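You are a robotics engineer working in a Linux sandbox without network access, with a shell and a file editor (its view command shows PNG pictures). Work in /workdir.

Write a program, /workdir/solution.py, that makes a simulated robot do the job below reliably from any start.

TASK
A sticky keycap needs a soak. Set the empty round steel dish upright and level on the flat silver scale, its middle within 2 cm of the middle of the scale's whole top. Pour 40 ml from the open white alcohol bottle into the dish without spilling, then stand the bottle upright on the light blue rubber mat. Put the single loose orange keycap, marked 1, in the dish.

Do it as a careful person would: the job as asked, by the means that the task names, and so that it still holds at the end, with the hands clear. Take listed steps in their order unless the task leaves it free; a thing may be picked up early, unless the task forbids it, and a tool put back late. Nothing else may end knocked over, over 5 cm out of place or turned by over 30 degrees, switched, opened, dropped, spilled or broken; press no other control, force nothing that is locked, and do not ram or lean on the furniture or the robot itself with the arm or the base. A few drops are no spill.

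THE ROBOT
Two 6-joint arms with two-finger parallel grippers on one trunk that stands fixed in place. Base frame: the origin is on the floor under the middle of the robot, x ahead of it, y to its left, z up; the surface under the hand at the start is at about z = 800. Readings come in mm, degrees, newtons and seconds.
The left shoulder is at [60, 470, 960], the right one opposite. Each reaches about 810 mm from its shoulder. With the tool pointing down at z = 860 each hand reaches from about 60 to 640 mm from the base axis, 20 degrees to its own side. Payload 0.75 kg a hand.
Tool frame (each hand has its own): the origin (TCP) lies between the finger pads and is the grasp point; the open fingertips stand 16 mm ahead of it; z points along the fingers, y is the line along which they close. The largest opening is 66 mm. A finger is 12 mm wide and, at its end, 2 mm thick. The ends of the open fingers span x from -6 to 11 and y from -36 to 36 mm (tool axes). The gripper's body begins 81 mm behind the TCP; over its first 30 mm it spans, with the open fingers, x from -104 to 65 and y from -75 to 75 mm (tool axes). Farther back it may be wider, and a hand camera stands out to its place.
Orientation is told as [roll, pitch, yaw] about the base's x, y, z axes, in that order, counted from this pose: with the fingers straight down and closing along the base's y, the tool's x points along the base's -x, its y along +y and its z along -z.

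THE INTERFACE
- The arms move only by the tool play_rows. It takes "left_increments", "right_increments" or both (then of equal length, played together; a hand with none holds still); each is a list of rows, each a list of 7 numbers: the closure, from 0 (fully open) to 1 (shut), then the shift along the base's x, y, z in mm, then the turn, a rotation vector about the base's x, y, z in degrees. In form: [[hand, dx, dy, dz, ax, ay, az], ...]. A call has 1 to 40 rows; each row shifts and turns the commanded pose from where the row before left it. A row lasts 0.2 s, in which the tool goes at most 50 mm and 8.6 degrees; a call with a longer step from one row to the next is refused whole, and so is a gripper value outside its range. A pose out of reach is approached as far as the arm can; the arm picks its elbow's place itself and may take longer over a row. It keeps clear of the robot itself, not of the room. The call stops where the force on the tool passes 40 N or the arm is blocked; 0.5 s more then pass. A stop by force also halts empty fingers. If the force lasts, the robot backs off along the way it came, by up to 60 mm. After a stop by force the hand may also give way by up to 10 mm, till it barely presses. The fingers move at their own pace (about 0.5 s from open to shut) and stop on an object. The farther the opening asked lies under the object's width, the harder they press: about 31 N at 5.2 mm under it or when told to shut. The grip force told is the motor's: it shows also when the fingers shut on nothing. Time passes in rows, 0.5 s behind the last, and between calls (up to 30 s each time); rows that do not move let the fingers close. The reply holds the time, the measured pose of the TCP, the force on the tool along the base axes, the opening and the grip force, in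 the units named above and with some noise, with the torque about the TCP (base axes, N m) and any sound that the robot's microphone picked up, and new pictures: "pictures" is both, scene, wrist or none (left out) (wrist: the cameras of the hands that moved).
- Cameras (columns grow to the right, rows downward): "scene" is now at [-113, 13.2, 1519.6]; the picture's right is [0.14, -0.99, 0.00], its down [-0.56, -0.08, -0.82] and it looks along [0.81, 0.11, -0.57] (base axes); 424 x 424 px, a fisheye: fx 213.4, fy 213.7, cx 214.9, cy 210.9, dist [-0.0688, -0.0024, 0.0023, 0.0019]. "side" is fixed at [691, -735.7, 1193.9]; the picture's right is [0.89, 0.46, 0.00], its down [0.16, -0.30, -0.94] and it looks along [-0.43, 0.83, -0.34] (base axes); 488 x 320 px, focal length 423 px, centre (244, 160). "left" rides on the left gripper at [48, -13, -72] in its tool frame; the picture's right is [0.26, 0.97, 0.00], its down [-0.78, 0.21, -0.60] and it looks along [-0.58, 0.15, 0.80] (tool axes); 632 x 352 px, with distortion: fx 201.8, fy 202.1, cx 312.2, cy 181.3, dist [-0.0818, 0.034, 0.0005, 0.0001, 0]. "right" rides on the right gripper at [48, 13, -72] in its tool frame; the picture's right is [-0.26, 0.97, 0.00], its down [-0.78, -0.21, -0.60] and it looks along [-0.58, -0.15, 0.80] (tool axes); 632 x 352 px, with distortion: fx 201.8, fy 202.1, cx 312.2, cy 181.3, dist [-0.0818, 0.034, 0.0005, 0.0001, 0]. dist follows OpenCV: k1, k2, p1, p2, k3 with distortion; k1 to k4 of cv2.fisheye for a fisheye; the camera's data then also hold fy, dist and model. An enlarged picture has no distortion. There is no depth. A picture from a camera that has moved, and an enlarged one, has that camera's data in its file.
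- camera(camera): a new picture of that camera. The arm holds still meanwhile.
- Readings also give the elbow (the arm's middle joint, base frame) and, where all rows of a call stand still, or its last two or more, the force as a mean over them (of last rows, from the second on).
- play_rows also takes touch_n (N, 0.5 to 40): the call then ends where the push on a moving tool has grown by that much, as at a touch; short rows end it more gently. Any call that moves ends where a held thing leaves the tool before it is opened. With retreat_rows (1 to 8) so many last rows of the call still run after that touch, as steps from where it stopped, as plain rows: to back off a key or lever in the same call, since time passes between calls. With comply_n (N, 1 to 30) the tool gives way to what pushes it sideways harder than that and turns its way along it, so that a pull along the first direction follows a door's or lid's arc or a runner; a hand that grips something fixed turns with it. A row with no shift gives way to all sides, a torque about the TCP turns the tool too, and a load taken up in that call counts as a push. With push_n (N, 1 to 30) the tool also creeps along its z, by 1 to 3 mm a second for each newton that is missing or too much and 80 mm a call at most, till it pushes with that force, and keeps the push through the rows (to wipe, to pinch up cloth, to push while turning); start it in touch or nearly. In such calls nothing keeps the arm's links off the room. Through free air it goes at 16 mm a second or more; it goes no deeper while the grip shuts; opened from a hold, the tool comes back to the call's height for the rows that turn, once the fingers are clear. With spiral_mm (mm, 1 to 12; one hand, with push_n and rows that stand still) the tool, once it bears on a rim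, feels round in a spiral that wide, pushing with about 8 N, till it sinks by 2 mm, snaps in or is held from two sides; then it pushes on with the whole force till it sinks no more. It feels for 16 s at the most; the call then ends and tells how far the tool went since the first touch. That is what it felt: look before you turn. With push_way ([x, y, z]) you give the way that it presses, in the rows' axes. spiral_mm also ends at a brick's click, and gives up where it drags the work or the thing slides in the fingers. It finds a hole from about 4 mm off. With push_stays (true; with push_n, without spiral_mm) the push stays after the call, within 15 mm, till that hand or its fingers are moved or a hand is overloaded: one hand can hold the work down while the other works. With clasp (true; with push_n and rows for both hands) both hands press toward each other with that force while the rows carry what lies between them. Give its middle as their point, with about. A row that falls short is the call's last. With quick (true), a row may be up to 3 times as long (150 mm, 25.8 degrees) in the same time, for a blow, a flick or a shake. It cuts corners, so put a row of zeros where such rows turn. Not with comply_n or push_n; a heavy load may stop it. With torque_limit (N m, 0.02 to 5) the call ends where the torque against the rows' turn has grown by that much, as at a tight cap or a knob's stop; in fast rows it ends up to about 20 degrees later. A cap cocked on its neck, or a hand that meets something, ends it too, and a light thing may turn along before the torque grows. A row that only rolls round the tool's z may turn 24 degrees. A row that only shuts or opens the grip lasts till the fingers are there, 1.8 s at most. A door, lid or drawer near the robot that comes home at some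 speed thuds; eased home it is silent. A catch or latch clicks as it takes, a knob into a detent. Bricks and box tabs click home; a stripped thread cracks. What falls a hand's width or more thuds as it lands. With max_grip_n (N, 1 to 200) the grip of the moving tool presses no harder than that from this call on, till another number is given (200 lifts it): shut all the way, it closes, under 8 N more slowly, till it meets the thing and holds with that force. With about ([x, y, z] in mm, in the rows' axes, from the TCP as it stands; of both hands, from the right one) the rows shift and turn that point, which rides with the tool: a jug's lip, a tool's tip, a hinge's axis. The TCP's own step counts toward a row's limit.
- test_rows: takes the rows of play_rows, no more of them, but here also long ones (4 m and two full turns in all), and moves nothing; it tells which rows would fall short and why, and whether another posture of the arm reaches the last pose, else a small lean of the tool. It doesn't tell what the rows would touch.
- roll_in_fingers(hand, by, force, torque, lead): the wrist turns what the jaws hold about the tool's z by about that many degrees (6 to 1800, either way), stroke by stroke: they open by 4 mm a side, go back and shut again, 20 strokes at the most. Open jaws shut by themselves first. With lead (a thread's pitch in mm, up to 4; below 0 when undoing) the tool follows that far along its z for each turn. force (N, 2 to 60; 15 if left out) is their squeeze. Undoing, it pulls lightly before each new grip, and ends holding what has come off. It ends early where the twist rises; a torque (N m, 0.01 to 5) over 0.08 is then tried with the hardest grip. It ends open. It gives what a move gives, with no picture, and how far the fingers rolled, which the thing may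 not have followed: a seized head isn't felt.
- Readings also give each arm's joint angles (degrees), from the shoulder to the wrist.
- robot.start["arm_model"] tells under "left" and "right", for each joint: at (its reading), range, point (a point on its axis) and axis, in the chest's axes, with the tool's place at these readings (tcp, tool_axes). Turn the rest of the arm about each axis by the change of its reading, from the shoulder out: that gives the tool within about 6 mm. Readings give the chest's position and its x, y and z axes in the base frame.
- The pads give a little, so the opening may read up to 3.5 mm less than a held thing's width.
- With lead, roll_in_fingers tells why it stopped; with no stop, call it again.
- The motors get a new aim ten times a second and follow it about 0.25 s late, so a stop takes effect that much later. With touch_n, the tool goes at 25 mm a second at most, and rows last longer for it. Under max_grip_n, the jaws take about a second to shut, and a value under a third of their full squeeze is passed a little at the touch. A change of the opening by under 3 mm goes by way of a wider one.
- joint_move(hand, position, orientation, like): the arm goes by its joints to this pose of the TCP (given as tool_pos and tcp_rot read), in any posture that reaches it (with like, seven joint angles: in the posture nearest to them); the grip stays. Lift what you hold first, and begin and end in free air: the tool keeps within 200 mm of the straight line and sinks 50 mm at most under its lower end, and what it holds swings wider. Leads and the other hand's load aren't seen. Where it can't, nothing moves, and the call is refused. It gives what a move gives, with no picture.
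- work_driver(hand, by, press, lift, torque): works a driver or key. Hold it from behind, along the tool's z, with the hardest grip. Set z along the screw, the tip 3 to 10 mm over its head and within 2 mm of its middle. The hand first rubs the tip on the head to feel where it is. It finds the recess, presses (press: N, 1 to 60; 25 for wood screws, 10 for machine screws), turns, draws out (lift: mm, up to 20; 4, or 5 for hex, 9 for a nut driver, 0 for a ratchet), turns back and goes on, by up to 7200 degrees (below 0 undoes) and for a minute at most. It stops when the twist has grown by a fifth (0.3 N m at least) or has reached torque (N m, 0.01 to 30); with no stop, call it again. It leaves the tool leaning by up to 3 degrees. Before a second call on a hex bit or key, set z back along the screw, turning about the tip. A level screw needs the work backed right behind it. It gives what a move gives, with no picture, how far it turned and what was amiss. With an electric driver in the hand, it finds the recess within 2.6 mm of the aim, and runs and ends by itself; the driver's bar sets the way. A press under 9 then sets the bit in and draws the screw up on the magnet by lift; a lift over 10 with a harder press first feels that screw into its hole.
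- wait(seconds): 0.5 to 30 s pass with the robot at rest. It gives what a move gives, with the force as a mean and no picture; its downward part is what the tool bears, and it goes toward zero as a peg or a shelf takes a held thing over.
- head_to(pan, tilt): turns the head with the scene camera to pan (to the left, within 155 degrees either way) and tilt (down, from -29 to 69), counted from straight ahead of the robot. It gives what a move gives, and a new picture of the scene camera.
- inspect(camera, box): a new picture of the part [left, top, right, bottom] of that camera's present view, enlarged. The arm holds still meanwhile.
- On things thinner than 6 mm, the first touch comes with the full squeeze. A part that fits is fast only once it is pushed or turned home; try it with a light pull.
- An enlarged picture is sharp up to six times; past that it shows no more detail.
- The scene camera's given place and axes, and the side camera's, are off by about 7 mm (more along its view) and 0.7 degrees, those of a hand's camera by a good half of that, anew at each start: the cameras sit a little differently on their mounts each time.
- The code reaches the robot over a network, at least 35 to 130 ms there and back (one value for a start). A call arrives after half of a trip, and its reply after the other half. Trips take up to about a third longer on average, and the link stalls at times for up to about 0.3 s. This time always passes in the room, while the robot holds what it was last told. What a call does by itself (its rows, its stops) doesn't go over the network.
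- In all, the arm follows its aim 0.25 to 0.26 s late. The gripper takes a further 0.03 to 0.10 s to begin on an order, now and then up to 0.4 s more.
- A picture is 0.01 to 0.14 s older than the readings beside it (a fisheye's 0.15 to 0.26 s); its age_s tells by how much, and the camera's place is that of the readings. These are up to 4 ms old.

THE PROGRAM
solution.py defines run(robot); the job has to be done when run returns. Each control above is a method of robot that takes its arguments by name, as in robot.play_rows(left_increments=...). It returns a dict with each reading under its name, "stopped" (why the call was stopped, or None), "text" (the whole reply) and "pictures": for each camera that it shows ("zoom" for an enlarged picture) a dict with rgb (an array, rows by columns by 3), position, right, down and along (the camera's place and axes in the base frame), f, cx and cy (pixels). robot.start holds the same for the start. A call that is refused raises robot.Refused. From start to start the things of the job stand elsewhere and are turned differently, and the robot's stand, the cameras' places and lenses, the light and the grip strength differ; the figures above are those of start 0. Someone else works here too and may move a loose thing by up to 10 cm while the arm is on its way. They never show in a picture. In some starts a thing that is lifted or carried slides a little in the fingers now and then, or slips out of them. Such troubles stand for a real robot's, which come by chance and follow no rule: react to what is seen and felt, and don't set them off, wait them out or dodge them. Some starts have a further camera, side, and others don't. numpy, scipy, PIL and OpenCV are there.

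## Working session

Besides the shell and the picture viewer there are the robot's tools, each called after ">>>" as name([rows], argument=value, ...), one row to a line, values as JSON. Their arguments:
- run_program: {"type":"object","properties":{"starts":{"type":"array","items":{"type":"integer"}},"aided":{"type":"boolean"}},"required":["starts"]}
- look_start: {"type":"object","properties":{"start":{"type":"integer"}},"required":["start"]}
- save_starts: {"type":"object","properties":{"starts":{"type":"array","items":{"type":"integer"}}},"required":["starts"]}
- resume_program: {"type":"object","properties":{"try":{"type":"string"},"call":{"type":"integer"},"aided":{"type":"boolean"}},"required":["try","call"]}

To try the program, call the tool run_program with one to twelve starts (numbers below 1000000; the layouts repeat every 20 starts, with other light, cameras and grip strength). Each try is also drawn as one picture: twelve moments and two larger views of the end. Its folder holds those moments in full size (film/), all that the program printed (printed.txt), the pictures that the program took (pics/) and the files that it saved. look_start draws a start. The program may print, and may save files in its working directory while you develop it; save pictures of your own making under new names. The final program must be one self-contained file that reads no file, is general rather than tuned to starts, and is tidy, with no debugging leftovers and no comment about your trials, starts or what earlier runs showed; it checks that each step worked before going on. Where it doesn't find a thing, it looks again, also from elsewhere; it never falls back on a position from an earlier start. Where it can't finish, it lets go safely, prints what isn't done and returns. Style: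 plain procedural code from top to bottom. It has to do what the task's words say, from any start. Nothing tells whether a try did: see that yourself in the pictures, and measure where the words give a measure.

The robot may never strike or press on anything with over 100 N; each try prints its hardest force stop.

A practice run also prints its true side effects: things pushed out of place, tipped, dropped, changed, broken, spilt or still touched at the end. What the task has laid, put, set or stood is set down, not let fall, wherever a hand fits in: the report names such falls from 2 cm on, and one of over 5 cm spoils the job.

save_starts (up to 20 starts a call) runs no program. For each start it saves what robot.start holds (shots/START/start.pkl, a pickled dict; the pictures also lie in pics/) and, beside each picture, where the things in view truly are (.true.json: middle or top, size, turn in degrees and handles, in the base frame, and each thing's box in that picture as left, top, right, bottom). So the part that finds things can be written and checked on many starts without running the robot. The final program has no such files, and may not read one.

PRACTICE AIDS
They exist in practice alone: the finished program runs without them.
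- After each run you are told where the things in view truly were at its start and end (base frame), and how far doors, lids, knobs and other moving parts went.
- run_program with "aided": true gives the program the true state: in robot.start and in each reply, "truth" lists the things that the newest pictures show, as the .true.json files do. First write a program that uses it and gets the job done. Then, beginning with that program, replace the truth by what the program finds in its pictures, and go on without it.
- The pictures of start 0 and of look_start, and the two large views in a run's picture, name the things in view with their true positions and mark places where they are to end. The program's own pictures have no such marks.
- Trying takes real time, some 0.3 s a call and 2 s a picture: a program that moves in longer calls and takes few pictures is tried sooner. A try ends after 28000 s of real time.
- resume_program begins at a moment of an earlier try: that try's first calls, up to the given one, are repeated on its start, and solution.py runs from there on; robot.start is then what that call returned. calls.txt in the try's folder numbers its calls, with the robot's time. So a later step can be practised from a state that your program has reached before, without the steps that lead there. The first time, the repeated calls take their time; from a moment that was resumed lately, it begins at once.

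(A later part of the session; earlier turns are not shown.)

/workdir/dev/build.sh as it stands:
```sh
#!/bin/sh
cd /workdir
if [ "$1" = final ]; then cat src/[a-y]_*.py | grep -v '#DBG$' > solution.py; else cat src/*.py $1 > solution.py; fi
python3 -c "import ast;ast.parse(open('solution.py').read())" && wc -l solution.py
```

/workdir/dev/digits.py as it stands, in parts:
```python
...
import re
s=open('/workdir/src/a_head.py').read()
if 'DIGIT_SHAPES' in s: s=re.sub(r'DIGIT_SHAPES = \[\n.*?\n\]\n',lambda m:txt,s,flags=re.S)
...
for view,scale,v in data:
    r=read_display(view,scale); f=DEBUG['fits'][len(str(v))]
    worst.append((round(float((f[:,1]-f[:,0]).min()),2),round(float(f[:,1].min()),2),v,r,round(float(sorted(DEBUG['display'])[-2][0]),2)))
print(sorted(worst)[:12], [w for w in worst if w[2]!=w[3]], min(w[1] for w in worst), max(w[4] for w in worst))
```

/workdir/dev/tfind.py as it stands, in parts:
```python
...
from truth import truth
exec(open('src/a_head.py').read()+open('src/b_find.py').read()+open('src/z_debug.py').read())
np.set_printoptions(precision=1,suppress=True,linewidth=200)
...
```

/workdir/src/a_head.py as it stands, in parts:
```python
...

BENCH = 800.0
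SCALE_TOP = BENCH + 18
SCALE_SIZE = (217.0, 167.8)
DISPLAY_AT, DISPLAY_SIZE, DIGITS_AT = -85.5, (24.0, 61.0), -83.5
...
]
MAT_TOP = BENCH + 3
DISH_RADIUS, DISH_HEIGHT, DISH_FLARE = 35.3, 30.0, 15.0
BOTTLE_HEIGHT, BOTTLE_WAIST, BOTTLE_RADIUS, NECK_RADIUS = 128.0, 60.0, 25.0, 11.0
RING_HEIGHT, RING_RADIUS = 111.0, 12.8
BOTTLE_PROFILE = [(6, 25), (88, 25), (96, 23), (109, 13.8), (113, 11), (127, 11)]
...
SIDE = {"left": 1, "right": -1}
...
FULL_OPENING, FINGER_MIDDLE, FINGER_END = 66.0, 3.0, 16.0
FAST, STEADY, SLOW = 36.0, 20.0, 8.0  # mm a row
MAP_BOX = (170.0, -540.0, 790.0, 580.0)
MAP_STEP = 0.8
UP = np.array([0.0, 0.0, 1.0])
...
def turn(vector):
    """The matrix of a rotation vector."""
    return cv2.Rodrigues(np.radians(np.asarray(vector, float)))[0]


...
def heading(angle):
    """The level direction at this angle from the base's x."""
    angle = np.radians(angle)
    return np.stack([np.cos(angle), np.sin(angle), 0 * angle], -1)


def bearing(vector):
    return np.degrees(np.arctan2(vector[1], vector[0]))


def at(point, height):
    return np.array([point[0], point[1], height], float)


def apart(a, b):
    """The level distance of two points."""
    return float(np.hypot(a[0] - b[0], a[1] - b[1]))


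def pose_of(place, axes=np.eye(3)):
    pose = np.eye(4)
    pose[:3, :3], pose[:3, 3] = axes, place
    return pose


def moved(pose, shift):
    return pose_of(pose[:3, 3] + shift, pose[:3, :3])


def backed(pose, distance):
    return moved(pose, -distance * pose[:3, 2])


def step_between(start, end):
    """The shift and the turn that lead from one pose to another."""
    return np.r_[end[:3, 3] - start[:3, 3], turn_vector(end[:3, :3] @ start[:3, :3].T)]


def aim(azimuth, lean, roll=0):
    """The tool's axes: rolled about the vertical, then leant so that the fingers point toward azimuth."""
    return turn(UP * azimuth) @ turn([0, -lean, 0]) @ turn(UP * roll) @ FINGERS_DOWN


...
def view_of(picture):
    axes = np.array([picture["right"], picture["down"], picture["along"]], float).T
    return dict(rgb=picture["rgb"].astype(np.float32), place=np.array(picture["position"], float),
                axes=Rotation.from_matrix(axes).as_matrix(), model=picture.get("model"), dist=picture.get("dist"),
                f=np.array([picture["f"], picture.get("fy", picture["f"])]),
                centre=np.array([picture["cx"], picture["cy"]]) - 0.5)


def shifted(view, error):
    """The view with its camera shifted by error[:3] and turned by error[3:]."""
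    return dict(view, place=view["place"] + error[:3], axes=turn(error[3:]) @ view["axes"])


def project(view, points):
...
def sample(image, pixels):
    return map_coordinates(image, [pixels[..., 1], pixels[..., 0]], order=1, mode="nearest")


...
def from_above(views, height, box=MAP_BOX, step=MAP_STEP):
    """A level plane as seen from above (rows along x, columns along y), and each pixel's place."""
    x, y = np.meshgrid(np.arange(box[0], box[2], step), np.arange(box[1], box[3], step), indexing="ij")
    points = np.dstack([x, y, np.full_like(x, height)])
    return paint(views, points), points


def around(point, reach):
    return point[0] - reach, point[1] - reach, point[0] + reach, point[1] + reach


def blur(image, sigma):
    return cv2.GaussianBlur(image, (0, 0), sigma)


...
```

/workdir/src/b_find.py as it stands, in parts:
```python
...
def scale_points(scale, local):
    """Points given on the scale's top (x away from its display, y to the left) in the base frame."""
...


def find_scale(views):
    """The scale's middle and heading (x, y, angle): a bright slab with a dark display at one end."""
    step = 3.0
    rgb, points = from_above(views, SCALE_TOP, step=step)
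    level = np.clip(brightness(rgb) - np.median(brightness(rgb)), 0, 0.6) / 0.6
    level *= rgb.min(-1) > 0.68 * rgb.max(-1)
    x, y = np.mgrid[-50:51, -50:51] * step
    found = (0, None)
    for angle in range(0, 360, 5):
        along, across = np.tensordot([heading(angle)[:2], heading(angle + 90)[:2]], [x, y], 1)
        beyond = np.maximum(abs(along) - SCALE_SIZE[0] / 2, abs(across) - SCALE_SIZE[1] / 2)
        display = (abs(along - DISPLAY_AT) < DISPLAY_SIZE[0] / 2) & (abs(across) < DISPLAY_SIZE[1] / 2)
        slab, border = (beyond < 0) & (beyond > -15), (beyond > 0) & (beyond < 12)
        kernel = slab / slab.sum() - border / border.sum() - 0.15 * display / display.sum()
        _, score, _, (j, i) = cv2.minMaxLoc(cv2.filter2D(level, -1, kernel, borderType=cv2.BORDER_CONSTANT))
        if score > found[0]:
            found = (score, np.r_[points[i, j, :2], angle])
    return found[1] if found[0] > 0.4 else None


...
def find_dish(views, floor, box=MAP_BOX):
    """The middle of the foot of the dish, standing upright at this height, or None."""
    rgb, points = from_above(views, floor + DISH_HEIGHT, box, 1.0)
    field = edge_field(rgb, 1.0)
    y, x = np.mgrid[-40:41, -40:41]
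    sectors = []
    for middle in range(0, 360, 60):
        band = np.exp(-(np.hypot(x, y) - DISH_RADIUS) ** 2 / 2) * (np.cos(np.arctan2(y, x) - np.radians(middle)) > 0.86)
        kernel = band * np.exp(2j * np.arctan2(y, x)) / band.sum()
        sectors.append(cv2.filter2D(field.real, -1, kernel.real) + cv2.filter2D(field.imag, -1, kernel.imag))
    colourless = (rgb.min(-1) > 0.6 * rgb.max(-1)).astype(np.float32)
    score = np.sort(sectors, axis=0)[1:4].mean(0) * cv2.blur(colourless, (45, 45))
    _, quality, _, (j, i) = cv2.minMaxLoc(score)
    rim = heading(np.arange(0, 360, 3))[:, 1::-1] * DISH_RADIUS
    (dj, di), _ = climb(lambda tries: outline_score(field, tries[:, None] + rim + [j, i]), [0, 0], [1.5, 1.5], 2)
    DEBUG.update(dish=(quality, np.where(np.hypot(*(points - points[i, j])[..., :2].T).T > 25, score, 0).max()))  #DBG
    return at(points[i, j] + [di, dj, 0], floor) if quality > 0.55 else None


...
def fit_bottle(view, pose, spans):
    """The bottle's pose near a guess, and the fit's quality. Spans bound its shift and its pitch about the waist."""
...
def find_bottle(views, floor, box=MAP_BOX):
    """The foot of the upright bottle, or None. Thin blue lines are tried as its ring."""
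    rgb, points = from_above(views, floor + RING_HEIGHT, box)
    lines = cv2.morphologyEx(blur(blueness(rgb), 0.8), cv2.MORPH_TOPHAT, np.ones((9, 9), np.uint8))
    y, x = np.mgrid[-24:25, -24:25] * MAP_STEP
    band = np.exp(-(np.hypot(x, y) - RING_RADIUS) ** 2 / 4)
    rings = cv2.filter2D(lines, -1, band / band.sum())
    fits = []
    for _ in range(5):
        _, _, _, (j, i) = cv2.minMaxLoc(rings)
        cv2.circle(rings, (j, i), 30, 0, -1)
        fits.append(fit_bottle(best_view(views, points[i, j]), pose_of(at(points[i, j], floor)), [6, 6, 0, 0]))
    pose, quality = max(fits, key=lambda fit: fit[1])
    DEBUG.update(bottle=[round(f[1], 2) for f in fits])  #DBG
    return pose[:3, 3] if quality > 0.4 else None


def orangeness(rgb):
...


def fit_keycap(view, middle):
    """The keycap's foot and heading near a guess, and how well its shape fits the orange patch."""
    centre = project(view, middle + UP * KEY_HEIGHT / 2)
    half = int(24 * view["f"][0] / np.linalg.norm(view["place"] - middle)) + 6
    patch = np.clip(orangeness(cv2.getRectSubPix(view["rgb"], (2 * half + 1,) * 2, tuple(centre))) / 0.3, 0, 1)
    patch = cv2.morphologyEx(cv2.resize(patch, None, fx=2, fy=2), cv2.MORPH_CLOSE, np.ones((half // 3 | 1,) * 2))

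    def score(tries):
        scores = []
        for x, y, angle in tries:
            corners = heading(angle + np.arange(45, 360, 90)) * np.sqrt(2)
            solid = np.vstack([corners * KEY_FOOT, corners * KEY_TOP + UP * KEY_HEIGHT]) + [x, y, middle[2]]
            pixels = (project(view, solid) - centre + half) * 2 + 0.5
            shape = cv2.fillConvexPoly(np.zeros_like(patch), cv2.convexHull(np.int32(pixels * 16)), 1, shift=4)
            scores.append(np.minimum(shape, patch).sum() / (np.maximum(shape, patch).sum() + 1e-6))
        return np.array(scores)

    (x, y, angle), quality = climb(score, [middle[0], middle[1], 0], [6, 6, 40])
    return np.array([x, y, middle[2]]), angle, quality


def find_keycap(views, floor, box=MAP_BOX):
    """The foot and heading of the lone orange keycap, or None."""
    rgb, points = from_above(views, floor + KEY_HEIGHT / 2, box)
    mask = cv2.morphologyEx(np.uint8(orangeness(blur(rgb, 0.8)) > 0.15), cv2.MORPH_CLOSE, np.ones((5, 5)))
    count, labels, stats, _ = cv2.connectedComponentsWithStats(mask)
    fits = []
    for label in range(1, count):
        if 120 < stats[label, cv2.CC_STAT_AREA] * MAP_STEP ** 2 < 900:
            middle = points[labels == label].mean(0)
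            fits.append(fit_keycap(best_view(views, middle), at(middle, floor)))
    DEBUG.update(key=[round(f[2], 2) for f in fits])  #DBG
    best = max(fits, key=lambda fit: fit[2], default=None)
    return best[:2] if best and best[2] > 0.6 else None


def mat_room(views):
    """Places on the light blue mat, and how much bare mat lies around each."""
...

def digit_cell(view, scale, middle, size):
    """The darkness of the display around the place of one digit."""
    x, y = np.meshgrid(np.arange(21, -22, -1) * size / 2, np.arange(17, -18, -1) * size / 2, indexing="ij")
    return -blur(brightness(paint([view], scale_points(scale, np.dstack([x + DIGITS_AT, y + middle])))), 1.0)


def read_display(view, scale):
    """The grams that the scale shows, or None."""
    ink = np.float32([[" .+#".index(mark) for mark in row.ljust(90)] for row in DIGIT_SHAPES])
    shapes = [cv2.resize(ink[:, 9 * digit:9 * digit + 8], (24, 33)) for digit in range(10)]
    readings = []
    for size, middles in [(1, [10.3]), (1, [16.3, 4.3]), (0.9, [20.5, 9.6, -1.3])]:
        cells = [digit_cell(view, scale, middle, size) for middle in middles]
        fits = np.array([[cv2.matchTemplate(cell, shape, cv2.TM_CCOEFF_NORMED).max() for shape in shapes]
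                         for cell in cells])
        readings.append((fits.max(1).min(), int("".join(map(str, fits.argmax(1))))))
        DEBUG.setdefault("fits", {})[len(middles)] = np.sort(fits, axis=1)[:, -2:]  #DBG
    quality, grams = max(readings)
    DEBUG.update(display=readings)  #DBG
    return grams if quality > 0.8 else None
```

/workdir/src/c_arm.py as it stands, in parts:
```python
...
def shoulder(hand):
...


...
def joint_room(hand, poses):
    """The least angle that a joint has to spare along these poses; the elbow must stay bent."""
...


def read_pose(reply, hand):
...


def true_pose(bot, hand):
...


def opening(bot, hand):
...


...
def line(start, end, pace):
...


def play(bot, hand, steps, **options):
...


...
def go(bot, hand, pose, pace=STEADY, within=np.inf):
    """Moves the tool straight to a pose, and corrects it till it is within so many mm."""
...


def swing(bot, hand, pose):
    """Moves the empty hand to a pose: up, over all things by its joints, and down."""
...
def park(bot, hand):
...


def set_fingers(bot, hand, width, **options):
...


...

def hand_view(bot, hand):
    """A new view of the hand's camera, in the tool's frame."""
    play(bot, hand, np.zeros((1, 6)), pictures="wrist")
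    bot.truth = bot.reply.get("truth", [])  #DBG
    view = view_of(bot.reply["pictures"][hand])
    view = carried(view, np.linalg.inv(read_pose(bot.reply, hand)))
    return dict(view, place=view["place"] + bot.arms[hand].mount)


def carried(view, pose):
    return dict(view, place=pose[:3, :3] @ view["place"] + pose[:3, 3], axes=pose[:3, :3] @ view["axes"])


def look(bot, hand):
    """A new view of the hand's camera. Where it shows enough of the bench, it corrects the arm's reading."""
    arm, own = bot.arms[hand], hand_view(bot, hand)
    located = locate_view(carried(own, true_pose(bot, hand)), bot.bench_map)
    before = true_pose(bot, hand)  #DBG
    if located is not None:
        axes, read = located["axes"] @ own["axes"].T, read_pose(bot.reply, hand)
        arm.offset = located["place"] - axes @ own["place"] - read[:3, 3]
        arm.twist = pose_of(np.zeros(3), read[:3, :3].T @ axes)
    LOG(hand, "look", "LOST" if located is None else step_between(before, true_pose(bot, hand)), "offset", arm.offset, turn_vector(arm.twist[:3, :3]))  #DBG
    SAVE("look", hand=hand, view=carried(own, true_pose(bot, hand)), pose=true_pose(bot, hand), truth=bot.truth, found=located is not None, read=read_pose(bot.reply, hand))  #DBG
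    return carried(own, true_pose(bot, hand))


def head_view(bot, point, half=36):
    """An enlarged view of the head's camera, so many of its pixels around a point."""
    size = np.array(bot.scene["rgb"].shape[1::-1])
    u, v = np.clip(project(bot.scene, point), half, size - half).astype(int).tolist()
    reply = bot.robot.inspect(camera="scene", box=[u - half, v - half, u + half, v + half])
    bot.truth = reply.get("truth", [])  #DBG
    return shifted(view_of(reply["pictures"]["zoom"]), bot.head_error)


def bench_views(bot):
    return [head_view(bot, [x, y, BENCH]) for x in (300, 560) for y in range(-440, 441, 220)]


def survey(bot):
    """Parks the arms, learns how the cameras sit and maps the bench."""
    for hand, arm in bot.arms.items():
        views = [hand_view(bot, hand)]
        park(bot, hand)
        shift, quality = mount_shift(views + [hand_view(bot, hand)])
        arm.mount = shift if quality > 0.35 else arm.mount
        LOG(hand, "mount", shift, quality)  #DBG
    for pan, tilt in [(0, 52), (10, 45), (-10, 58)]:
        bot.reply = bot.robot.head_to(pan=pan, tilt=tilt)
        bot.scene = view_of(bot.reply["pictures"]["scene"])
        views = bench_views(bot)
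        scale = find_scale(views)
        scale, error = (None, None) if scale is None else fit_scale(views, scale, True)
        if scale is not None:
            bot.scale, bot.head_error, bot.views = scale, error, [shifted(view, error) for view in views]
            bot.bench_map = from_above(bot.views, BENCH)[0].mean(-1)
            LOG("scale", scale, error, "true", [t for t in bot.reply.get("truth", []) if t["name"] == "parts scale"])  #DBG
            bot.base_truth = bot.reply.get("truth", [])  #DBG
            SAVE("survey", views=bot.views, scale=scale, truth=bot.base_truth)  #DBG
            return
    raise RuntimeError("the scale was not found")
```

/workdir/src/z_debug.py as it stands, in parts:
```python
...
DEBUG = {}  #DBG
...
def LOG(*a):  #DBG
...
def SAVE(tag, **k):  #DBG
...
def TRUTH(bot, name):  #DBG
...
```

```bash
cd /workdir && python3 - <<'E'
s=open('src/b_find.py').read()
a=s.index('    readings = []\n')
s=s[:a]+'''    for size, middles in [(0.9, [20.5, 9.6, -1.3]), (1, [16.3, 4.3]), (1, [10.3])]:
        cells = [digit_cell(view, scale, middle, size) for middle in middles]
        fits = np.array([[cv2.matchTemplate(cell, shape, cv2.TM_CCOEFF_NORMED).max() for shape in shapes]
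                         for cell in cells])
        DEBUG.update(fits=np.sort(fits, axis=1)[:, -2:])  #DBG
        if fits.max(1).min() > 0.8:
            return int("".join(map(str, fits.argmax(1))))
    return None
'''
s=s.replace("row.ljust(90)","row")
open('src/b_find.py','w').write(s)
s=open('dev/digits.py').read()
s=s.replace("f=DEBUG['fits'][len(str(v))]","f=DEBUG['fits']").replace(",round(float(sorted(DEBUG['display'])[-2][0]),2)","").replace(", max(w[4] for w in worst)","")
open('dev/digits.py','w').write(s)

s=open('src/a_head.py').read()
s=s.replace('order=1, mode="nearest")','order=1)')
s=s.replace("BOTTLE_RADIUS, NECK_RADIUS = 128.0, 60.0, 25.0, 11.0","BOTTLE_RADIUS, NECK_RADIUS = 128.0, 65.0, 25.0, 11.0")
s=s.replace('''BENCH = 800.0
''','''GRAMS_TO_POUR = 40 * 0.786  # isopropyl alcohol
GRAMS_A_DEGREE = 4.7  # what leaves the bottle as it tips further

BENCH = 800.0
''')
s=s.replace("DISH_RADIUS, DISH_HEIGHT, DISH_FLARE = 35.3, 30.0, 15.0","DISH_RADIUS, DISH_HEIGHT, DISH_FLOOR, DISH_FLARE = 35.3, 30.0, 3.0, 15.0")
open('src/a_head.py','w').write(s)

s=open('src/c_arm.py').read()
a=s.index('def hand_view'); b=s.index('def look(')
s=s[:a]+'''def carried(view, pose):
    return dict(view, place=pose[:3, :3] @ view["place"] + pose[:3, 3], axes=pose[:3, :3] @ view["axes"])


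def in_tool_frame(bot, hand, picture):
    view = carried(view_of(picture), np.linalg.inv(read_pose(bot.reply, hand)))
    return dict(view, place=view["place"] + bot.arms[hand].mount)


def hand_view(bot, hand):
    """A new view of the hand's camera, in the tool's frame."""
    play(bot, hand, np.zeros((1, 6)), pictures="wrist")
    bot.truth = bot.reply.get("truth", [])  #DBG
    return in_tool_frame(bot, hand, bot.reply["pictures"][hand])


'''+s[b:]
a=s.index('def head_view'); b=s.index('def bench_views')
s=s[:a]+'''def enlarge(bot, camera, view, point, half):
    """An enlarged picture of a camera, so many pixels of its view around a point."""
    u, v = np.clip(project(view, point), half, np.array(view["rgb"].shape[1::-1]) - half).astype(int).tolist()
    reply = bot.robot.inspect(camera=camera, box=[u - half, v - half, u + half, v + half])
    bot.truth = reply.get("truth", [])  #DBG
    return reply["pictures"]["zoom"]


def close_look(bot, hand, point, reach):
    """An enlarged view of the hand's camera, so many mm around a point."""
    view = look(bot, hand)
    half = int(np.clip(reach * view["f"][0] / np.linalg.norm(point - view["place"]), 30, 170))
    return carried(in_tool_frame(bot, hand, enlarge(bot, hand, view, point, half)), true_pose(bot, hand))


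def head_view(bot, point, half=36):
    return shifted(view_of(enlarge(bot, "scene", bot.scene, point, half)), bot.head_error)


'''+s[b:]
s=s.replace('''bot.scale, bot.head_error, bot.views = scale, error, [shifted(view, error) for view in views]
            bot.bench_map = from_above(bot.views, BENCH)[0].mean(-1)''','''bot.scale, bot.head_error, bot.views = scale, error, [shifted(view, error) for view in views]
            bot.bench_map = from_above(bot.views, BENCH)[0].mean(-1)''')
s=s.replace('''            LOG("scale", scale, error, "true", [t for t in bot.reply.get("truth", []) if t["name"] == "parts scale"])  #DBG
''','''            LOG("scale", scale, error)  #DBG
''')
open('src/c_arm.py','w').write(s)
E
cat > src/d_job.py <<'E'


def search(bot, find, name):
    """What find tells of a thing on the scale or the bench. If the head doesn't see it, the hands look."""
    posts = [None] + list(itertools.product(SIDE, [(300, 340), (440, 300), (360, 120)]))
    for post in posts:
        views = bot.views
        if post is not None:
            hand, (x, y) = post
            place = np.array([x, y * SIDE[hand], BENCH + 220])
            set_fingers(bot, hand, FULL_OPENING)
            swing(bot, hand, pose_of(place, aim(azimuth_of(hand, place), 0)))
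            views = [look(bot, hand)]
            park(bot, hand)
        for floor, box in [(SCALE_TOP, around(bot.scale, 170)), (BENCH, MAP_BOX)]:
            found = find(views, floor, box)
            if found is not None and (floor == SCALE_TOP) == on_scale(bot.scale, found):
                LOG("search", name, found, post, DEBUG.get(name))  #DBG
                return found
    raise RuntimeError(f"the {name} was not found")


def weigh(bot, hand=None):
    """The grams on the scale's display, as the head sees it, or else this hand's camera."""
    place = scale_points(bot.scale, [DISPLAY_AT, 0])
    for eye in (None, hand, None):
        view = head_view(bot, place, 16) if eye is None else close_look(bot, eye, place, 45)
        grams = read_display(view, bot.scale)
        SAVE("display", view=view, scale=bot.scale, grams=grams, fits=DEBUG["fits"])  #DBG
        if grams is not None:
            return grams
    raise RuntimeError("the scale's display could not be read")


# ---------------------------------------------------------------- taking and setting down

def nearer_hand(bot, place):
    return "left" if place[1] > bot.scale[1] else "right"


def other(hand):
    return "left" if hand == "right" else "right"


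def azimuth_of(hand, place):
    return bearing(place[:2] - shoulder(hand)[:2])


def easiest(hand, choices, path_of):
    """The first of the choices whose path leaves the joints ample room, or else the roomiest."""
    return max(choices, key=lambda choice: min(12, joint_room(hand, path_of(choice))))


def take(bot, hand, thing, grasp_of, find, distances, widths):
    """Brings the hand to a thing in stages, with a look at each, and grips it. Gives the grip's pose."""
    arm, (least, most, wide) = bot.arms[hand], widths
    set_fingers(bot, hand, wide)
    grasp, stage = grasp_of(thing), 0
    swing(bot, hand, backed(grasp, distances[0]))
    arm.way_out = distances[0]
    for _ in range(16):
        seen = find(look(bot, hand), thing)
        LOG("take", stage, thing, seen, DEBUG.get("last"))  #DBG
        if seen is None:
            raise RuntimeError("a thing was not where it had been seen")
        if apart(seen, thing) > 8:
            go(bot, hand, backed(grasp, distances[0]))
            grasp, stage = grasp_of(seen), 0
        else:
            grasp = moved(grasp, (seen - thing)[:3])
            miss = step_between(true_pose(bot, hand), backed(grasp, distances[stage]))
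            stage += np.linalg.norm(miss[:3]) < 2.5 + distances[stage] / 8
        if stage == len(distances):
            set_fingers(bot, hand, 0)
            if not least < opening(bot, hand) < most:
                raise RuntimeError("a grip missed")
            arm.home, arm.widths = true_pose(bot, hand), widths
            return arm.home
        thing = seen
        go(bot, hand, backed(grasp, distances[stage]), STEADY, 1.5 + distances[stage] / 15)
    raise RuntimeError("the hand could not be brought to a thing")


def release(bot, hand, width):
    """Opens the hand, draws it back along its fingers and parks it."""
    arm = bot.arms[hand]
    set_fingers(bot, hand, width)
    arm.home = None
    if arm.way_out:
        go(bot, hand, backed(true_pose(bot, hand), arm.way_out))
    arm.way_out = 0
    park(bot, hand)


def set_down(bot, hand, pose):
    go(bot, hand, moved(pose, UP * 10), SLOW, 2)
    go(bot, hand, moved(pose, -UP * 1.5), SLOW)


def let_go(bot):
    """Sets what the hands still hold back where it stood, and parks them."""
    for hand, arm in bot.arms.items():
        if arm.home is not None and opening(bot, hand) > arm.widths[0]:
            now = true_pose(bot, hand)
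            height = max(now[2, 3], arm.home[2, 3] + 60)
            go(bot, hand, pose_of(at(now[:3, 3], height), now[:3, :3]))
            go(bot, hand, pose_of(at(arm.home[:3, 3], height), arm.home[:3, :3]))
            set_down(bot, hand, arm.home)
        release(bot, hand, max(opening(bot, hand), arm.widths[2]))


# ---------------------------------------------------------------- the dish

def dish_grasp(hand, foot, veer):
    """The tool's pose that pinches the dish's wall, so many degrees round from the arm's side."""
    azimuth = azimuth_of(hand, foot) + veer
    axes = aim(azimuth, DISH_FLARE, 90 * SIDE[hand])
    rim = foot + UP * DISH_HEIGHT - DISH_RADIUS * heading(azimuth)
    return pose_of(rim + axes @ [-FINGER_MIDDLE, 0, 4], axes)


def place_dish(bot, foot):
    hand = "left" if foot[1] > bot.scale[1] - 100 else "right"
    goal = dish_grasp(hand, at(bot.scale, SCALE_TOP), 0)
    over = moved(goal, UP * 20)

    def lifted(grasp):
        return moved(grasp, UP * (over[2, 3] - grasp[2, 3]))

    def grasp_of(place):
        return easiest(hand, [dish_grasp(hand, place, veer) for veer in (0, 30, -30, 55, -55, 80, -80)],
                       lambda grasp: [grasp] + line(lifted(grasp), over, 80))

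    grasp = take(bot, hand, foot, grasp_of, lambda view, place: find_dish([view], place[2], around(place, 160)),
                 (90, 35, 0), (1.2, 9, 26))
    go(bot, hand, lifted(grasp), SLOW, 4)
    look(bot, hand); LOG("true", TRUTH(bot, "rinsing dish"))  #DBG
    go(bot, hand, over, STEADY, 6)
    look(bot, hand)
    LOG("true", TRUTH(bot, "rinsing dish"))  #DBG
    set_down(bot, hand, goal)
    look(bot, hand); LOG("true", TRUTH(bot, "rinsing dish"))  #DBG
    release(bot, hand, 20)


# ---------------------------------------------------------------- the bottle

def standing(foot, azimuth):
    """The pose of the upright bottle, its x being the way that the fingers point."""
    return pose_of(foot, turn(UP * azimuth))


def tipped(dish, azimuth, way, tilt):
    """The bottle's pose, tipped toward way with its lip over the dish and its side clear of rim and scale."""
    tipping = turn(heading(way + 90) * tilt)
    lip = UP * BOTTLE_HEIGHT + NECK_RADIUS * heading(way)
    heights = np.arange(BOTTLE_HEIGHT)
    radii = np.interp(heights, *np.transpose(BOTTLE_PROFILE))
    side = (np.outer(heights, UP) + np.outer(radii, heading(way)) - lip) @ tipping.T
    ground = np.where(side @ heading(way) > -DISH_RADIUS, DISH_HEIGHT, 0)
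    spout = dish + UP * ((ground - side[:, 2]).max() + 13) - 4 * heading(way)
    return pose_of(spout - tipping @ lip, tipping @ turn(UP * azimuth))


def holding(bot, bottle):
    """The tool's pose that gives the held bottle this pose."""
    return bottle @ np.linalg.inv(bot.bottle_in_hand)


def take_bottle(bot, hand, foot):
    grip = pose_of([8, 0, BOTTLE_WAIST], aim(0, 55))

    def grasp_of(place):
        veers = -SIDE[hand] * np.array([35, 25, 15, 0])
        return easiest(hand, [standing(place, azimuth_of(hand, place) + veer) @ grip for veer in veers],
                       lambda grasp: [grasp, backed(grasp, 130)])

    def find(view, place):
        pose, quality = fit_bottle(view, pose_of(place), [12, 12, 6, 0])
        DEBUG.update(last=quality)  #DBG
        return pose[:3, 3] if quality > 0.4 else None

    grasp = take(bot, hand, foot, grasp_of, find, (130, 65, 0), (36, 54, FULL_OPENING))
    bot.bottle_in_hand = np.linalg.inv(grip)
    check_bottle(bot, hand)
    go(bot, hand, moved(grasp, UP * (CARRY_HEIGHT - foot[2])), SLOW, 5)
    check_bottle(bot, hand)


def check_bottle(bot, hand):
    """Measures anew how the bottle sits in the fingers."""
    view = hand_view(bot, hand)
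    pose, quality = fit_bottle(view, bot.bottle_in_hand, [8, 1, 14, 10])
    LOG("in hand", step_between(bot.bottle_in_hand, pose), quality, (np.linalg.inv(pose))[:3, 3], "true", TRUTH(bot, "alcohol bottle"))  #DBG
    SAVE("inhand", view=view, pose=pose, quality=quality, truth=bot.truth)  #DBG
    if quality > 0.35:
        bot.bottle_in_hand = pose


def post_watcher(bot, hand, place, target):
    set_fingers(bot, hand, FULL_OPENING)
    swing(bot, hand, pose_of(at(place, BENCH + 110), aim(bearing(target - place), 20)))


def watch_bottle(bot, hand):
    """Corrects the reading of the arm that holds the bottle, by the other hand's view of it. Gives that view."""
    check_bottle(bot, hand)
    guess = true_pose(bot, hand) @ bot.bottle_in_hand
    view = close_look(bot, other(hand), guess[:3] @ [0, 0, 80, 1], 120)
    pose, quality = fit_bottle(view, guess, [16, 16, 16, 0])
    LOG("watch", (pose - guess)[:3, 3], quality, "est", pose[:3] @ [0, 0, 64, 1] - at(bot.dish, 0), np.degrees(np.arccos(pose[2, 2])), "true", TRUTH(bot, "alcohol bottle"), TRUTH(bot, "rinsing dish"))  #DBG
    SAVE("watch", view=view, pose=pose, guess=guess, quality=quality, truth=bot.truth, dish=bot.dish)  #DBG
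    if quality > 0.3:
        bot.arms[hand].offset += (pose - guess)[:3, 3]
    return view


def pour(bot, hand):
    """Tips the bottle over the dish till the scale has gained the grams to pour."""
    inward, radial = -SIDE[hand], azimuth_of(hand, bot.dish)

    def poses(choice):
        azimuth, way = choice
        beside = standing(at(bot.dish, CARRY_HEIGHT) - 90 * heading(way), azimuth)
        return [holding(bot, pose) for pose in [beside] + [tipped(bot.dish, azimuth, way, tilt) for tilt in (50, 70, 90)]]

    choices = [(radial + inward * veer, radial + inward * (veer + aside)) for aside in (50, 58) for veer in (30, 22, 38)]
    azimuth, way = easiest(hand, choices, poses)
    beside = poses((azimuth, way))[0]
    post_watcher(bot, other(hand), bot.dish + 190 * heading(way - 65 * inward), bot.dish)
    go(bot, hand, beside, STEADY, 6)
    watch_bottle(bot, hand)
    full, before = bot.tare + GRAMS_TO_POUR, weigh(bot, other(hand))
    grams = before
    for tilt in [45, 55] + list(np.arange(60, 110, 3)):
        go(bot, hand, holding(bot, tipped(bot.dish, azimuth, way, tilt)), SLOW)
        watch_bottle(bot, hand)
        grams = weigh(bot, other(hand))
        LOG("POUR", tilt, grams, bot.reply["time"])  #DBG
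        if grams > before:
            break
    for _ in range(40):
        if grams > full - 0.9:
            break
        axis = true_pose(bot, hand)[:3, 2]
        angle = np.clip(0.6 * (full - grams) / GRAMS_A_DEGREE, 0.15, 1.5) / (axis @ heading(way + 90))
        play(bot, hand, [np.r_[0, 0, 0, axis * angle / 2]] * 2 + [np.zeros(6)] * 3)
        if hasattr(bot.arms[hand], "cmd"): bot.arms[hand].cmd[:3, :3] = turn(axis * angle) @ bot.arms[hand].cmd[:3, :3]  #DBG
        grams = weigh(bot, other(hand))
        LOG("FINE", angle, np.degrees(np.arccos((true_pose(bot, hand) @ bot.bottle_in_hand)[2, 2])), grams, bot.reply["time"])  #DBG
    go(bot, hand, holding(bot, tipped(bot.dish, azimuth, way, 50)), STEADY)
    go(bot, hand, beside, STEADY)
    LOG("POURED", weigh(bot) - bot.tare)  #DBG


def stand_bottle(bot, hand):
    """Stands the held bottle on a bare part of the mat that the arm reaches well."""
    points, room = bot.mat
    order = np.argsort(np.linalg.norm(points - shoulder(hand), axis=1) / 25 - np.minimum(room, 48))[:3000:25]
    now = true_pose(bot, hand)
    choices = [standing(spot, azimuth_of(hand, spot) - SIDE[hand] * veer) for spot in points[order] for veer in (30, 15)]
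    lift = UP * (CARRY_HEIGHT - MAT_TOP)
    goal = easiest(hand, choices, lambda pose: line(now, holding(bot, moved(pose, lift)), 150) + [holding(bot, pose)])
    LOG("spot", goal[:3, 3], room[np.argmin(np.linalg.norm(points - goal[:3, 3], axis=1))])  #DBG
    post_watcher(bot, other(hand), at(bot.scale, BENCH) + [60, -190 * SIDE[hand], 0], goal[:3, 3])
    go(bot, hand, holding(bot, moved(goal, lift)), STEADY, 8)
    watch_bottle(bot, hand)
    go(bot, hand, holding(bot, moved(goal, UP * 22)), SLOW, 4)
    watch_bottle(bot, hand)
    set_down(bot, hand, holding(bot, goal))
    watch_bottle(bot, hand)  #DBG
    release(bot, hand, FULL_OPENING)
    park(bot, other(hand))


# ---------------------------------------------------------------- the keycap

def sink_keycap(bot, keycap):
    hand = nearer_hand(bot, keycap) if keycap[2] < SCALE_TOP else "left" if bot.scale[1] > 0 else "right"

    def tips_at(place, azimuth, lean):
        axes = aim(azimuth, lean)
        return pose_of(place - axes @ [FINGER_MIDDLE + 1, 0, FINGER_END] + UP * 5 * np.sin(np.radians(lean)), axes)

    def grasp_of(place):
        radial = azimuth_of(hand, place)
        azimuth = radial + (place[3] - radial + 45) % 90 - 45
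        return easiest(hand, [tips_at(place[:3] + UP * 1.5, azimuth, lean) for lean in (0, 15, 30, 40)],
                       lambda grasp: [grasp, backed(grasp, 80)])

    grasp = take(bot, hand, keycap, grasp_of, lambda view, place: find_keycap([view], place[2], around(place, 140)),
                 (80, 30, 0), (9, 24, 40))
    inside_dish = bot.dish + UP * (DISH_FLOOR + 13)
    goal = easiest(hand, [tips_at(inside_dish, azimuth_of(hand, bot.dish), lean) for lean in range(10, 45, 5)],
                   lambda pose: [pose, backed(pose, 60)])
    over = backed(goal, 55)
    go(bot, hand, moved(grasp, UP * (SCALE_TOP + 60 - keycap[2])), SLOW, 8)
    look(bot, hand); LOG("true", TRUTH(bot, "number keycap"))  #DBG
    go(bot, hand, over, STEADY, 4)
    dish = find_dish([look(bot, hand)], SCALE_TOP, around(bot.dish, 60))
    LOG("true", TRUTH(bot, "number keycap"), "dish", dish, bot.dish, DEBUG["dish"])  #DBG
    go(bot, hand, backed(goal, 25), SLOW, 2.5)
    go(bot, hand, goal, SLOW, 2.5)
    look(bot, hand); LOG("true", TRUTH(bot, "number keycap"), TRUTH(bot, "rinsing dish"))  #DBG
    release(bot, hand, 28)


# ---------------------------------------------------------------- the job

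def next_step(bot):
    """Looks over the bench and does the first thing that is left to do. Tells whether all is done."""
    bot.left_to_do = STEPS
    bot.dish = search(bot, find_dish, "dish")
    if apart(bot.dish, bot.scale) > 12:
        place_dish(bot, bot.dish)
        return False
    bot.left_to_do = STEPS[1:]
    grams = weigh(bot)
    bot.tare = grams if bot.tare is None else bot.tare
    poured = grams > bot.tare + GRAMS_TO_POUR - 1.5
    bot.left_to_do = STEPS[2:] if poured else STEPS[1:]
    bottle = search(bot, find_bottle, "bottle")
    bot.mat = mat_room(bot.views)
    if bot.mat is None:
        raise RuntimeError("the mat was not found")
    if not poured or not on_mat(bot.mat, bottle):
        hand = nearer_hand(bot, bottle)
        take_bottle(bot, hand, bottle)
        if not poured:
            pour(bot, hand)
        stand_bottle(bot, hand)
        return False
    bot.left_to_do = STEPS[3:]
    if not keycap_in_dish(bot.views, bot.dish):
        sink_keycap(bot, search(bot, find_keycap, "keycap"))
        return False
    return True


def run(robot):
    arms = {hand: SimpleNamespace(offset=np.zeros(3), twist=np.eye(4), mount=np.zeros(3), slack=np.zeros(6),
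                                  closure=0.0, home=None, widths=(0, 0, FULL_OPENING), way_out=0) for hand in SIDE}
    bot = SimpleNamespace(robot=robot, reply=robot.start, arms=arms, head_error=np.zeros(6), tare=None, left_to_do=STEPS)
    survey(bot)
    for _ in range(8):
        try:
            if next_step(bot):
                print("All is done.", weigh(bot) - bot.tare)
                return
        except RuntimeError as trouble:
            print("Trouble:", trouble)
            LOG("TROUBLE", trouble)  #DBG
            let_go(bot)
        bot.views = bench_views(bot)
        SAVE("views", views=bot.views)  #DBG
    print("Not done:", "; ".join(bot.left_to_do))
E
python3 - <<'E'
s=open('/workdir/src/a_head.py').read()
s=s.replace('''GRAMS_TO_POUR = ''','''STEPS = ["set the dish on the scale", "pour 40 ml", "stand the bottle on the mat", "put the keycap in the dish"]
GRAMS_TO_POUR = ''',1).replace("MAT_TOP = BENCH + 3\n","MAT_TOP = BENCH + 3\nCARRY_HEIGHT = BENCH + 60\n")
open('/workdir/src/a_head.py','w').write(s)
s=open('/workdir/src/b_find.py').read()
s=s.replace('''def find_scale(''','''def on_scale(scale, place):
    local = (at(place, 0) - at(scale, 0)) @ turn(UP * scale[2])
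    return bool(np.all(np.abs(local[:2]) < np.array(SCALE_SIZE) / 2))


def find_scale(''')
s=s.replace('''    DEBUG.update(key=[round(f[2], 2) for f in fits])  #DBG
    best = max(fits, key=lambda fit: fit[2], default=None)
    return best[:2] if best and best[2] > 0.6 else None
''','''    DEBUG.update(keycap=[round(float(f[1]), 2) for f in fits], last=[round(float(f[1]), 2) for f in fits])  #DBG
    keycap, quality = max(fits, key=lambda fit: fit[1], default=(None, 0))
    return keycap if quality > 0.55 else None


def keycap_in_dish(views, dish):
    rgb, points = from_above(views, dish[2] + DISH_HEIGHT, around(dish, DISH_RADIUS))
    within = np.linalg.norm((points - dish)[..., :2], axis=-1) < DISH_RADIUS - 2
    DEBUG.update(orange=(within & (orangeness(blur(rgb, 0.8)) > 0.12)).sum() * MAP_STEP ** 2); LOG("orange", DEBUG["orange"])  #DBG
    return (within & (orangeness(blur(rgb, 0.8)) > 0.12)).sum() * MAP_STEP ** 2 > 60
''').replace("    return np.array([x, y, middle[2]]), angle, quality","    return np.array([x, y, middle[2], angle]), quality")
s=s.replace('''"""The foot and heading of the lone orange keycap, or None."""''','''"""The foot and heading (x, y, z, angle) of the lone orange keycap, or None."""''')
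s=s.replace('''def digit_cell''','''def on_mat(mat, foot):
    outline = cv2.convexHull(np.float32(mat[0][:, :2]))
    return cv2.pointPolygonTest(outline, (float(foot[0]), float(foot[1])), True) > BOTTLE_RADIUS - 3


def digit_cell''')
s=s.replace("    DEBUG.update(dish=(quality, np.where(np.hypot(*(points - points[i, j])[..., :2].T).T > 25, score, 0).max()))  #DBG","    DEBUG.update(dish=round(quality, 2), last=round(quality, 2))  #DBG")
s=s.replace("[round(f[1], 2) for f in fits])  #DBG\n    return pose","[round(float(f[1]), 2) for f in fits])  #DBG\n    return pose")
open('/workdir/src/b_find.py','w').write(s)
E
dev/build.sh
```

```text
1110 solution.py
```

>>> run_program(starts=[0], aided=true)

```text
start 0: the program ran to its end; ended at 664 s after 394 calls; force stops 0; side effects: none; picture: runs/013_start0/film.png
truly, at the start (base frame, mm): rinsing dish middle [269.0, 287.0, 815.0], turned -34.0 degrees; parts scale pan top [368.0, 70.0, 818.0], turned -90.0 degrees; alcohol bottle middle [384.0, -64.0, 864.0], turned 58.0 degrees; silicone mat middle [590.0, 0.0, 801.0], turned -89.0 degrees; number keycap middle [330.0, -200.0, 804.0], turned -90.0 degrees; dish top [269.0, 287.0, 804.0], turned -34.0 degrees; parts scale tare button middle [264.0, 15.0, 819.0], slid to -0.0 (shut 0.0, open 2.0); parts scale middle [350.0, 70.0, 809.0], turned -90.0 degrees; board brush middle [515.0, -50.0, 807.0], turned -84.0 degrees; pair of tweezers middle [600.0, -212.0, 804.0], turned -6.0 degrees; leg middle [592.0, -217.0, 804.0], turned to -0.0 degrees (shut 0.0, open 4.0); green row board middle [590.0, 70.0, 805.0], turned -87.0 degrees
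truly, at the end (base frame, mm): rinsing dish middle [349.0, 70.0, 833.0], turned -47.0 degrees; parts scale pan top [368.0, 70.0, 818.0], turned -90.0 degrees; alcohol bottle middle [576.0, -89.0, 867.0], turned 37.0 degrees; silicone mat middle [590.0, 0.0, 801.0], turned -89.0 degrees; number keycap middle [348.0, 68.0, 826.0], turned -120.0 degrees; dish top [349.0, 70.0, 822.0], turned -47.0 degrees
truly, parts that move: parts scale tare button slides from 0 (shut) to 2 (open) mm: -0 at the start, -0 to -0 on the way, -0 at the end; leg turns from 0 (shut) to 4 (open) degrees: -0 at the start, -0 to -0 on the way, -0 at the end; solder spool turns from 0 (shut) to 360 (open) degrees: 0 at the start, 0 to 0 on the way, 0 at the end
Trouble: the mat was not found
Trouble: the keycap was not found
Trouble: the keycap was not found
Trouble: the keycap was not found
Trouble: the keycap was not found
Not done: put the keycap in the dish
```

```bash
cd /workdir && grep -v -E '^(left|right) (t|fingers) |^left look' $(ls -d runs/* | tail -1)/log.txt | cut -c1-170 | awk '/^in hand/ && n++%4{next} /^watch/ && m++%2{next} {print}'
```

```text
left mount [ 0.5 -0.8  4.3] 0.71
right mount [-3.5  1.7  3.8] 0.72
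scale [351.7  59.2  -0.8] [-0.   0.  -2.7  0.1 -0.4 -0. ]
search dish [273.7 278.8 800. ] None 0.83
take 0 [273.7 278.8 800. ] [274.2 279.1 800. ] 0.71
take 1 [274.2 279.1 800. ] [273.4 278.8 800. ] 0.64
take 2 [273.4 278.8 800. ] [273.7 278.6 800. ] 0.59
true ([265.0, 289.0, 853.0], 1, [837.0, 869.0])
true ([345.0, 68.0, 849.0], 1, [833.0, 865.0])
true ([349.0, 71.0, 836.0], 1, [820.0, 852.0])
search dish [351.4  59.7 818. ] None 0.94
search bottle [383.7 -75.2 800. ] None [0.72, 0.1, 0.07, -0.01, 0.02]
right look [-9.4 -7.9 -3.1 -2.1  0.3  0.6] offset [-9.4 -7.9 -3.1] [-0.5  2.1 -0.2]
take 0 [383.7 -75.2 800. ] [385.  -71.3 800. ] 0.69
right look [-1.2  1.9  1.2 -0.7 -0.  -0.5] offset [-10.6  -6.   -1.8] [-0.1  2.8  0. ]
take 0 [385.  -71.3 800. ] [383.  -77.2 801.3] 0.71
right look LOST offset [-10.6  -6.   -1.8] [-0.1  2.8  0. ]
take 1 [383.  -77.2 801.3] [383.7 -75.1 801.3] 0.69
right look LOST offset [-10.6  -6.   -1.8] [-0.1  2.8  0. ]
take 2 [383.7 -75.1 801.3] [383.  -73.1 801.3] 0.66
in hand [-0.4 -0.7  0.6  0.   0.   0. ] 0.61 [ 7.3  0.7 65. ] true ([386.0, -64.0, 865.0], 1, [801.0, 930.0])
watch [ 5.4 -5.8 -0.9] 0.72 est [ 73.7 -64.9 920.4] 1.98 true ([423.0, 11.0, 920.0], 2, [855.0, 985.0]) ([349.0, 70.0, 833.0], 0, [818.0, 849.0])
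POUR 45 40 115.90
in hand [ 0.6  0.  -0.7  0.   0.7  0. ] 0.75 [ 6.6  1.4 65.3] true ([401.0, 46.0, 888.0], 55, [828.0, 948.0])
watch [ 1.2 15.3  2.5] 0.78 est [ 50.1 -24.8 888.9] 55.56 true ([401.0, 46.0, 888.0], 55, [828.0, 948.0]) ([349.0, 70.0, 833.0], 0, [818.0, 849.0])
POUR 55 40 121.10
POUR 60 40 125.50
watch [-0.5  2.7  0.2] 0.74 est [ 51.5 -38.8 881.8] 62.67 true ([402.0, 27.0, 880.0], 63, [825.0, 935.0]) ([349.0, 70.0, 833.0], 0, [818.0, 849.0])
POUR 63 40 129.50
POUR 66 40 133.70
in hand [ 0.1  0.7 -0.   0.   0.   0. ] 0.75 [ 6.9  1.4 65.3] true ([404.0, 21.0, 882.0], 69, [832.0, 932.0])
watch [ 0.1 -3.1 -0.5] 0.72 est [ 52.4 -46.4 883. ] 68.97 true ([404.0, 21.0, 882.0], 69, [832.0, 932.0]) ([349.0, 70.0, 833.0], 0, [818.0, 849.0])
POUR 69 40 138.00
POUR 72 40 142.30
watch [-0.4 -4.6 -1. ] 0.74 est [ 53.9 -47.4 879.5] 75.41 true ([405.0, 21.0, 878.0], 75, [834.0, 922.0]) ([349.0, 70.0, 833.0], 0, [818.0, 849.0])
POUR 75 40 146.60
POUR 78 40 150.70
in hand [0.2 0.  1.  0.  0.  0. ] 0.73 [ 6.2  1.4 66. ] true ([405.0, 24.0, 878.0], 81, [839.0, 916.0])
watch [-1.1 -0.2  0. ] 0.72 est [ 53.7 -43.7 878.4] 80.84 true ([404.0, 24.0, 877.0], 81, [838.0, 916.0]) ([349.0, 70.0, 833.0], 0, [818.0, 849.0])
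POUR 81 44 154.90
FINE -2.31 82.33 46 157.20
FINE -2.33 83.92 51 158.90
FINE -2.34 85.37 57 160.60
FINE -2.34 86.83 64 162.30
FINE -1.48 87.69 69 163.90
FINE -0.48 88.08 74 165.60
POURED 34
spot [ 582. -116.  803.] 48.00
watch [ 2.7 -2.1  0. ] 0.63 est [ 233.4 -179.7  890.6] 0.43 true ([578.0, -94.0, 891.0], 1, [827.0, 956.0]) ([349.0, 70.0, 833.0], 0, [818.0, 849.0])
search dish [351.3  59.9 818. ] None 0.95
search bottle [ 578.9 -102.5  800. ] None [0.74, 0.1, 0.09, 0.0, 0.07]
orange 0.00
search keycap [ 327.8 -209.9  800.    -1.3] None [0.74]
right look [ 0.9  5.4  4.5  1.4 -1.6 -0. ] offset [-1.9 -8.3  0.4] [ 1.5  1.3 -0. ]
take 0 [ 327.8 -209.9  800.    -1.3] [ 328.2 -209.5  800.    -0.9] [0.9]
right look [-0.2  0.1 -0.2  0.1  0.1  0.2] offset [-2.2 -8.2  0.2] [ 1.4  1.3 -0.2]
take 1 [ 328.2 -209.5  800.    -0.9] [ 328.2 -209.7  800.    -0.9] [0.92]
right look [-0.5  0.5  0.1  0.1  0.1  0.2] offset [-2.7 -7.7  0.3] [ 1.3  1.2 -0.4]
take 2 [ 328.2 -209.7  800.    -0.9] [ 328.3 -209.8  800.    -0.9] [0.92]
right look [ 0.9 -0.5 -0.  -0.1 -0.2 -0.4] offset [-1.8 -8.2  0.3] [1.5 1.3 0.1]
true ([331.0, -201.0, 880.0], 17, [873.0, 887.0])
right look [ 3.   0.8 -0.5  0.8 -1.1 -0.7] offset [ 1.2 -7.4 -0.2] [2.2 0.  0.6]
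true ([349.0, 60.0, 895.0], 20, [886.0, 903.0]) dish None [351.3  59.9 818. ] 0.41
right look [-0.5  0.2 -0.  -0.  -0.1  0.1] offset [ 0.7 -7.2 -0.2] [ 2.3 -0.   0.5]
true ([350.0, 67.0, 845.0], 19, [836.0, 853.0]) ([349.0, 70.0, 833.0], 0, [818.0, 849.0])
left_tool_pos: [245.8, 491.3, 1125.1]
left_tcp_rot: [0.1, -1.1, 3.7]
left_wrist_force: [1.5, 0.6, -0.3]
left_wrist_torque: [0.04, 0.03, -0.01]
left_gripper_width: 65.4
left_gripper_force: 0.1
left_joint angles: [-6.5, -31.6, 0.0, 106.4, 0.0, 104.1, -2.8]
left_elbow: [-46.0, 458.0, 1247.2
search dish [351.2  59.9 818. ] None 0.94
right look [-3.  -2.7  0.8 -0.2 -0.2 -0.4] offset [ -2.3 -10.    0.6] [ 2.6 -0.2  1. ]
right look [-0.1 -1.  -0.2  0.  -0.  -0.1] offset [ -2.4 -11.    0.4] [ 2.5 -0.2  1. ]
right look [ 3.6  2.7 -0.3 -0.   0.3 -0.2] offset [ 1.1 -8.3  0. ] [2.3 0.  1.2]
search bottle [580.4 -99.7 800. ] ('right', (360, 120)) [0.43, 0.08, 0.16, 0.04, 0.14]
TROUBLE the mat was not found
search dish [351.   60.4 818. ] None 0.94
search bottle [ 578.9 -102.5  800. ] None [0.73, 0.1, 0.07, 0.0, 0.04]
orange 0.00
right look [-3.4 -1.4  0.6 -0.2 -0.2  0.2] offset [-2.3 -9.7  0.6] [ 2.6 -0.1  0.9]
right look [-0.  -1.2 -0.2  0.  -0.1 -0.1] offset [ -2.3 -10.9   0.5] [ 2.6 -0.2  1. ]
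right look [ 3.6  2.7 -0.5  0.   0.3 -0.1] offset [ 1.3 -8.2 -0. ] [2.3 0.  1.2]
TROUBLE the keycap was not found
search dish [351.2  60.  818. ] None 0.94
search bottle [ 578.9 -102.5  800. ] None [0.74, 0.11, 0.07, 0.02, -0.02]
orange 0.00
right look [-3.4 -1.5  0.5 -0.1 -0.2  0.2] offset [-2.1 -9.7  0.5] [ 2.6 -0.1  0.9]
right look [-0.5 -1.  -0.2  0.  -0.1 -0.1] offset [ -2.6 -10.7   0.3] [ 2.6 -0.2  1. ]
right look [ 3.9  2.3 -0.5 -0.   0.3 -0.2] offset [ 1.2 -8.4 -0.2] [2.3 0.  1.2]
TROUBLE the keycap was not found
search dish [351.2  59.9 818. ] None 0.94
search bottle [ 578.9 -102.5  800. ] None [0.74, 0.11, 0.1, 0.07, -0.0]
orange 0.00
right look [-3.5 -1.6  0.9 -0.1 -0.2  0.3] offset [ -2.2 -10.    0.7] [ 2.5 -0.1  0.9]
right look [-0.1 -0.9 -0.2  0.  -0.1 -0.1] offset [ -2.3 -10.9   0.5] [ 2.5 -0.2  1. ]
right look [ 3.3  2.5 -0.6 -0.   0.3 -0.1] offset [ 1.  -8.4 -0.1] [2.3 0.  1.2]
TROUBLE the keycap was not found
search dish [351.2  59.9 818. ] None 0.94
search bottle [ 578.9 -102.5  800. ] None [0.73, 0.1, 0.07, -0.01, 0.05]
orange 0.00
right look [-3.1 -1.5  0.7 -0.1 -0.2  0.3] offset [-2.1 -9.9  0.6] [ 2.5 -0.1  0.9]
right look [-0.4 -0.9 -0.4  0.  -0.1 -0.1] offset [ -2.5 -10.8   0.2] [ 2.6 -0.2  1. ]
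right look [ 3.8  2.3 -0.3  0.   0.3 -0.2] offset [ 1.3 -8.5 -0. ] [ 2.3 -0.   1.2]
TROUBLE the keycap was not found
```

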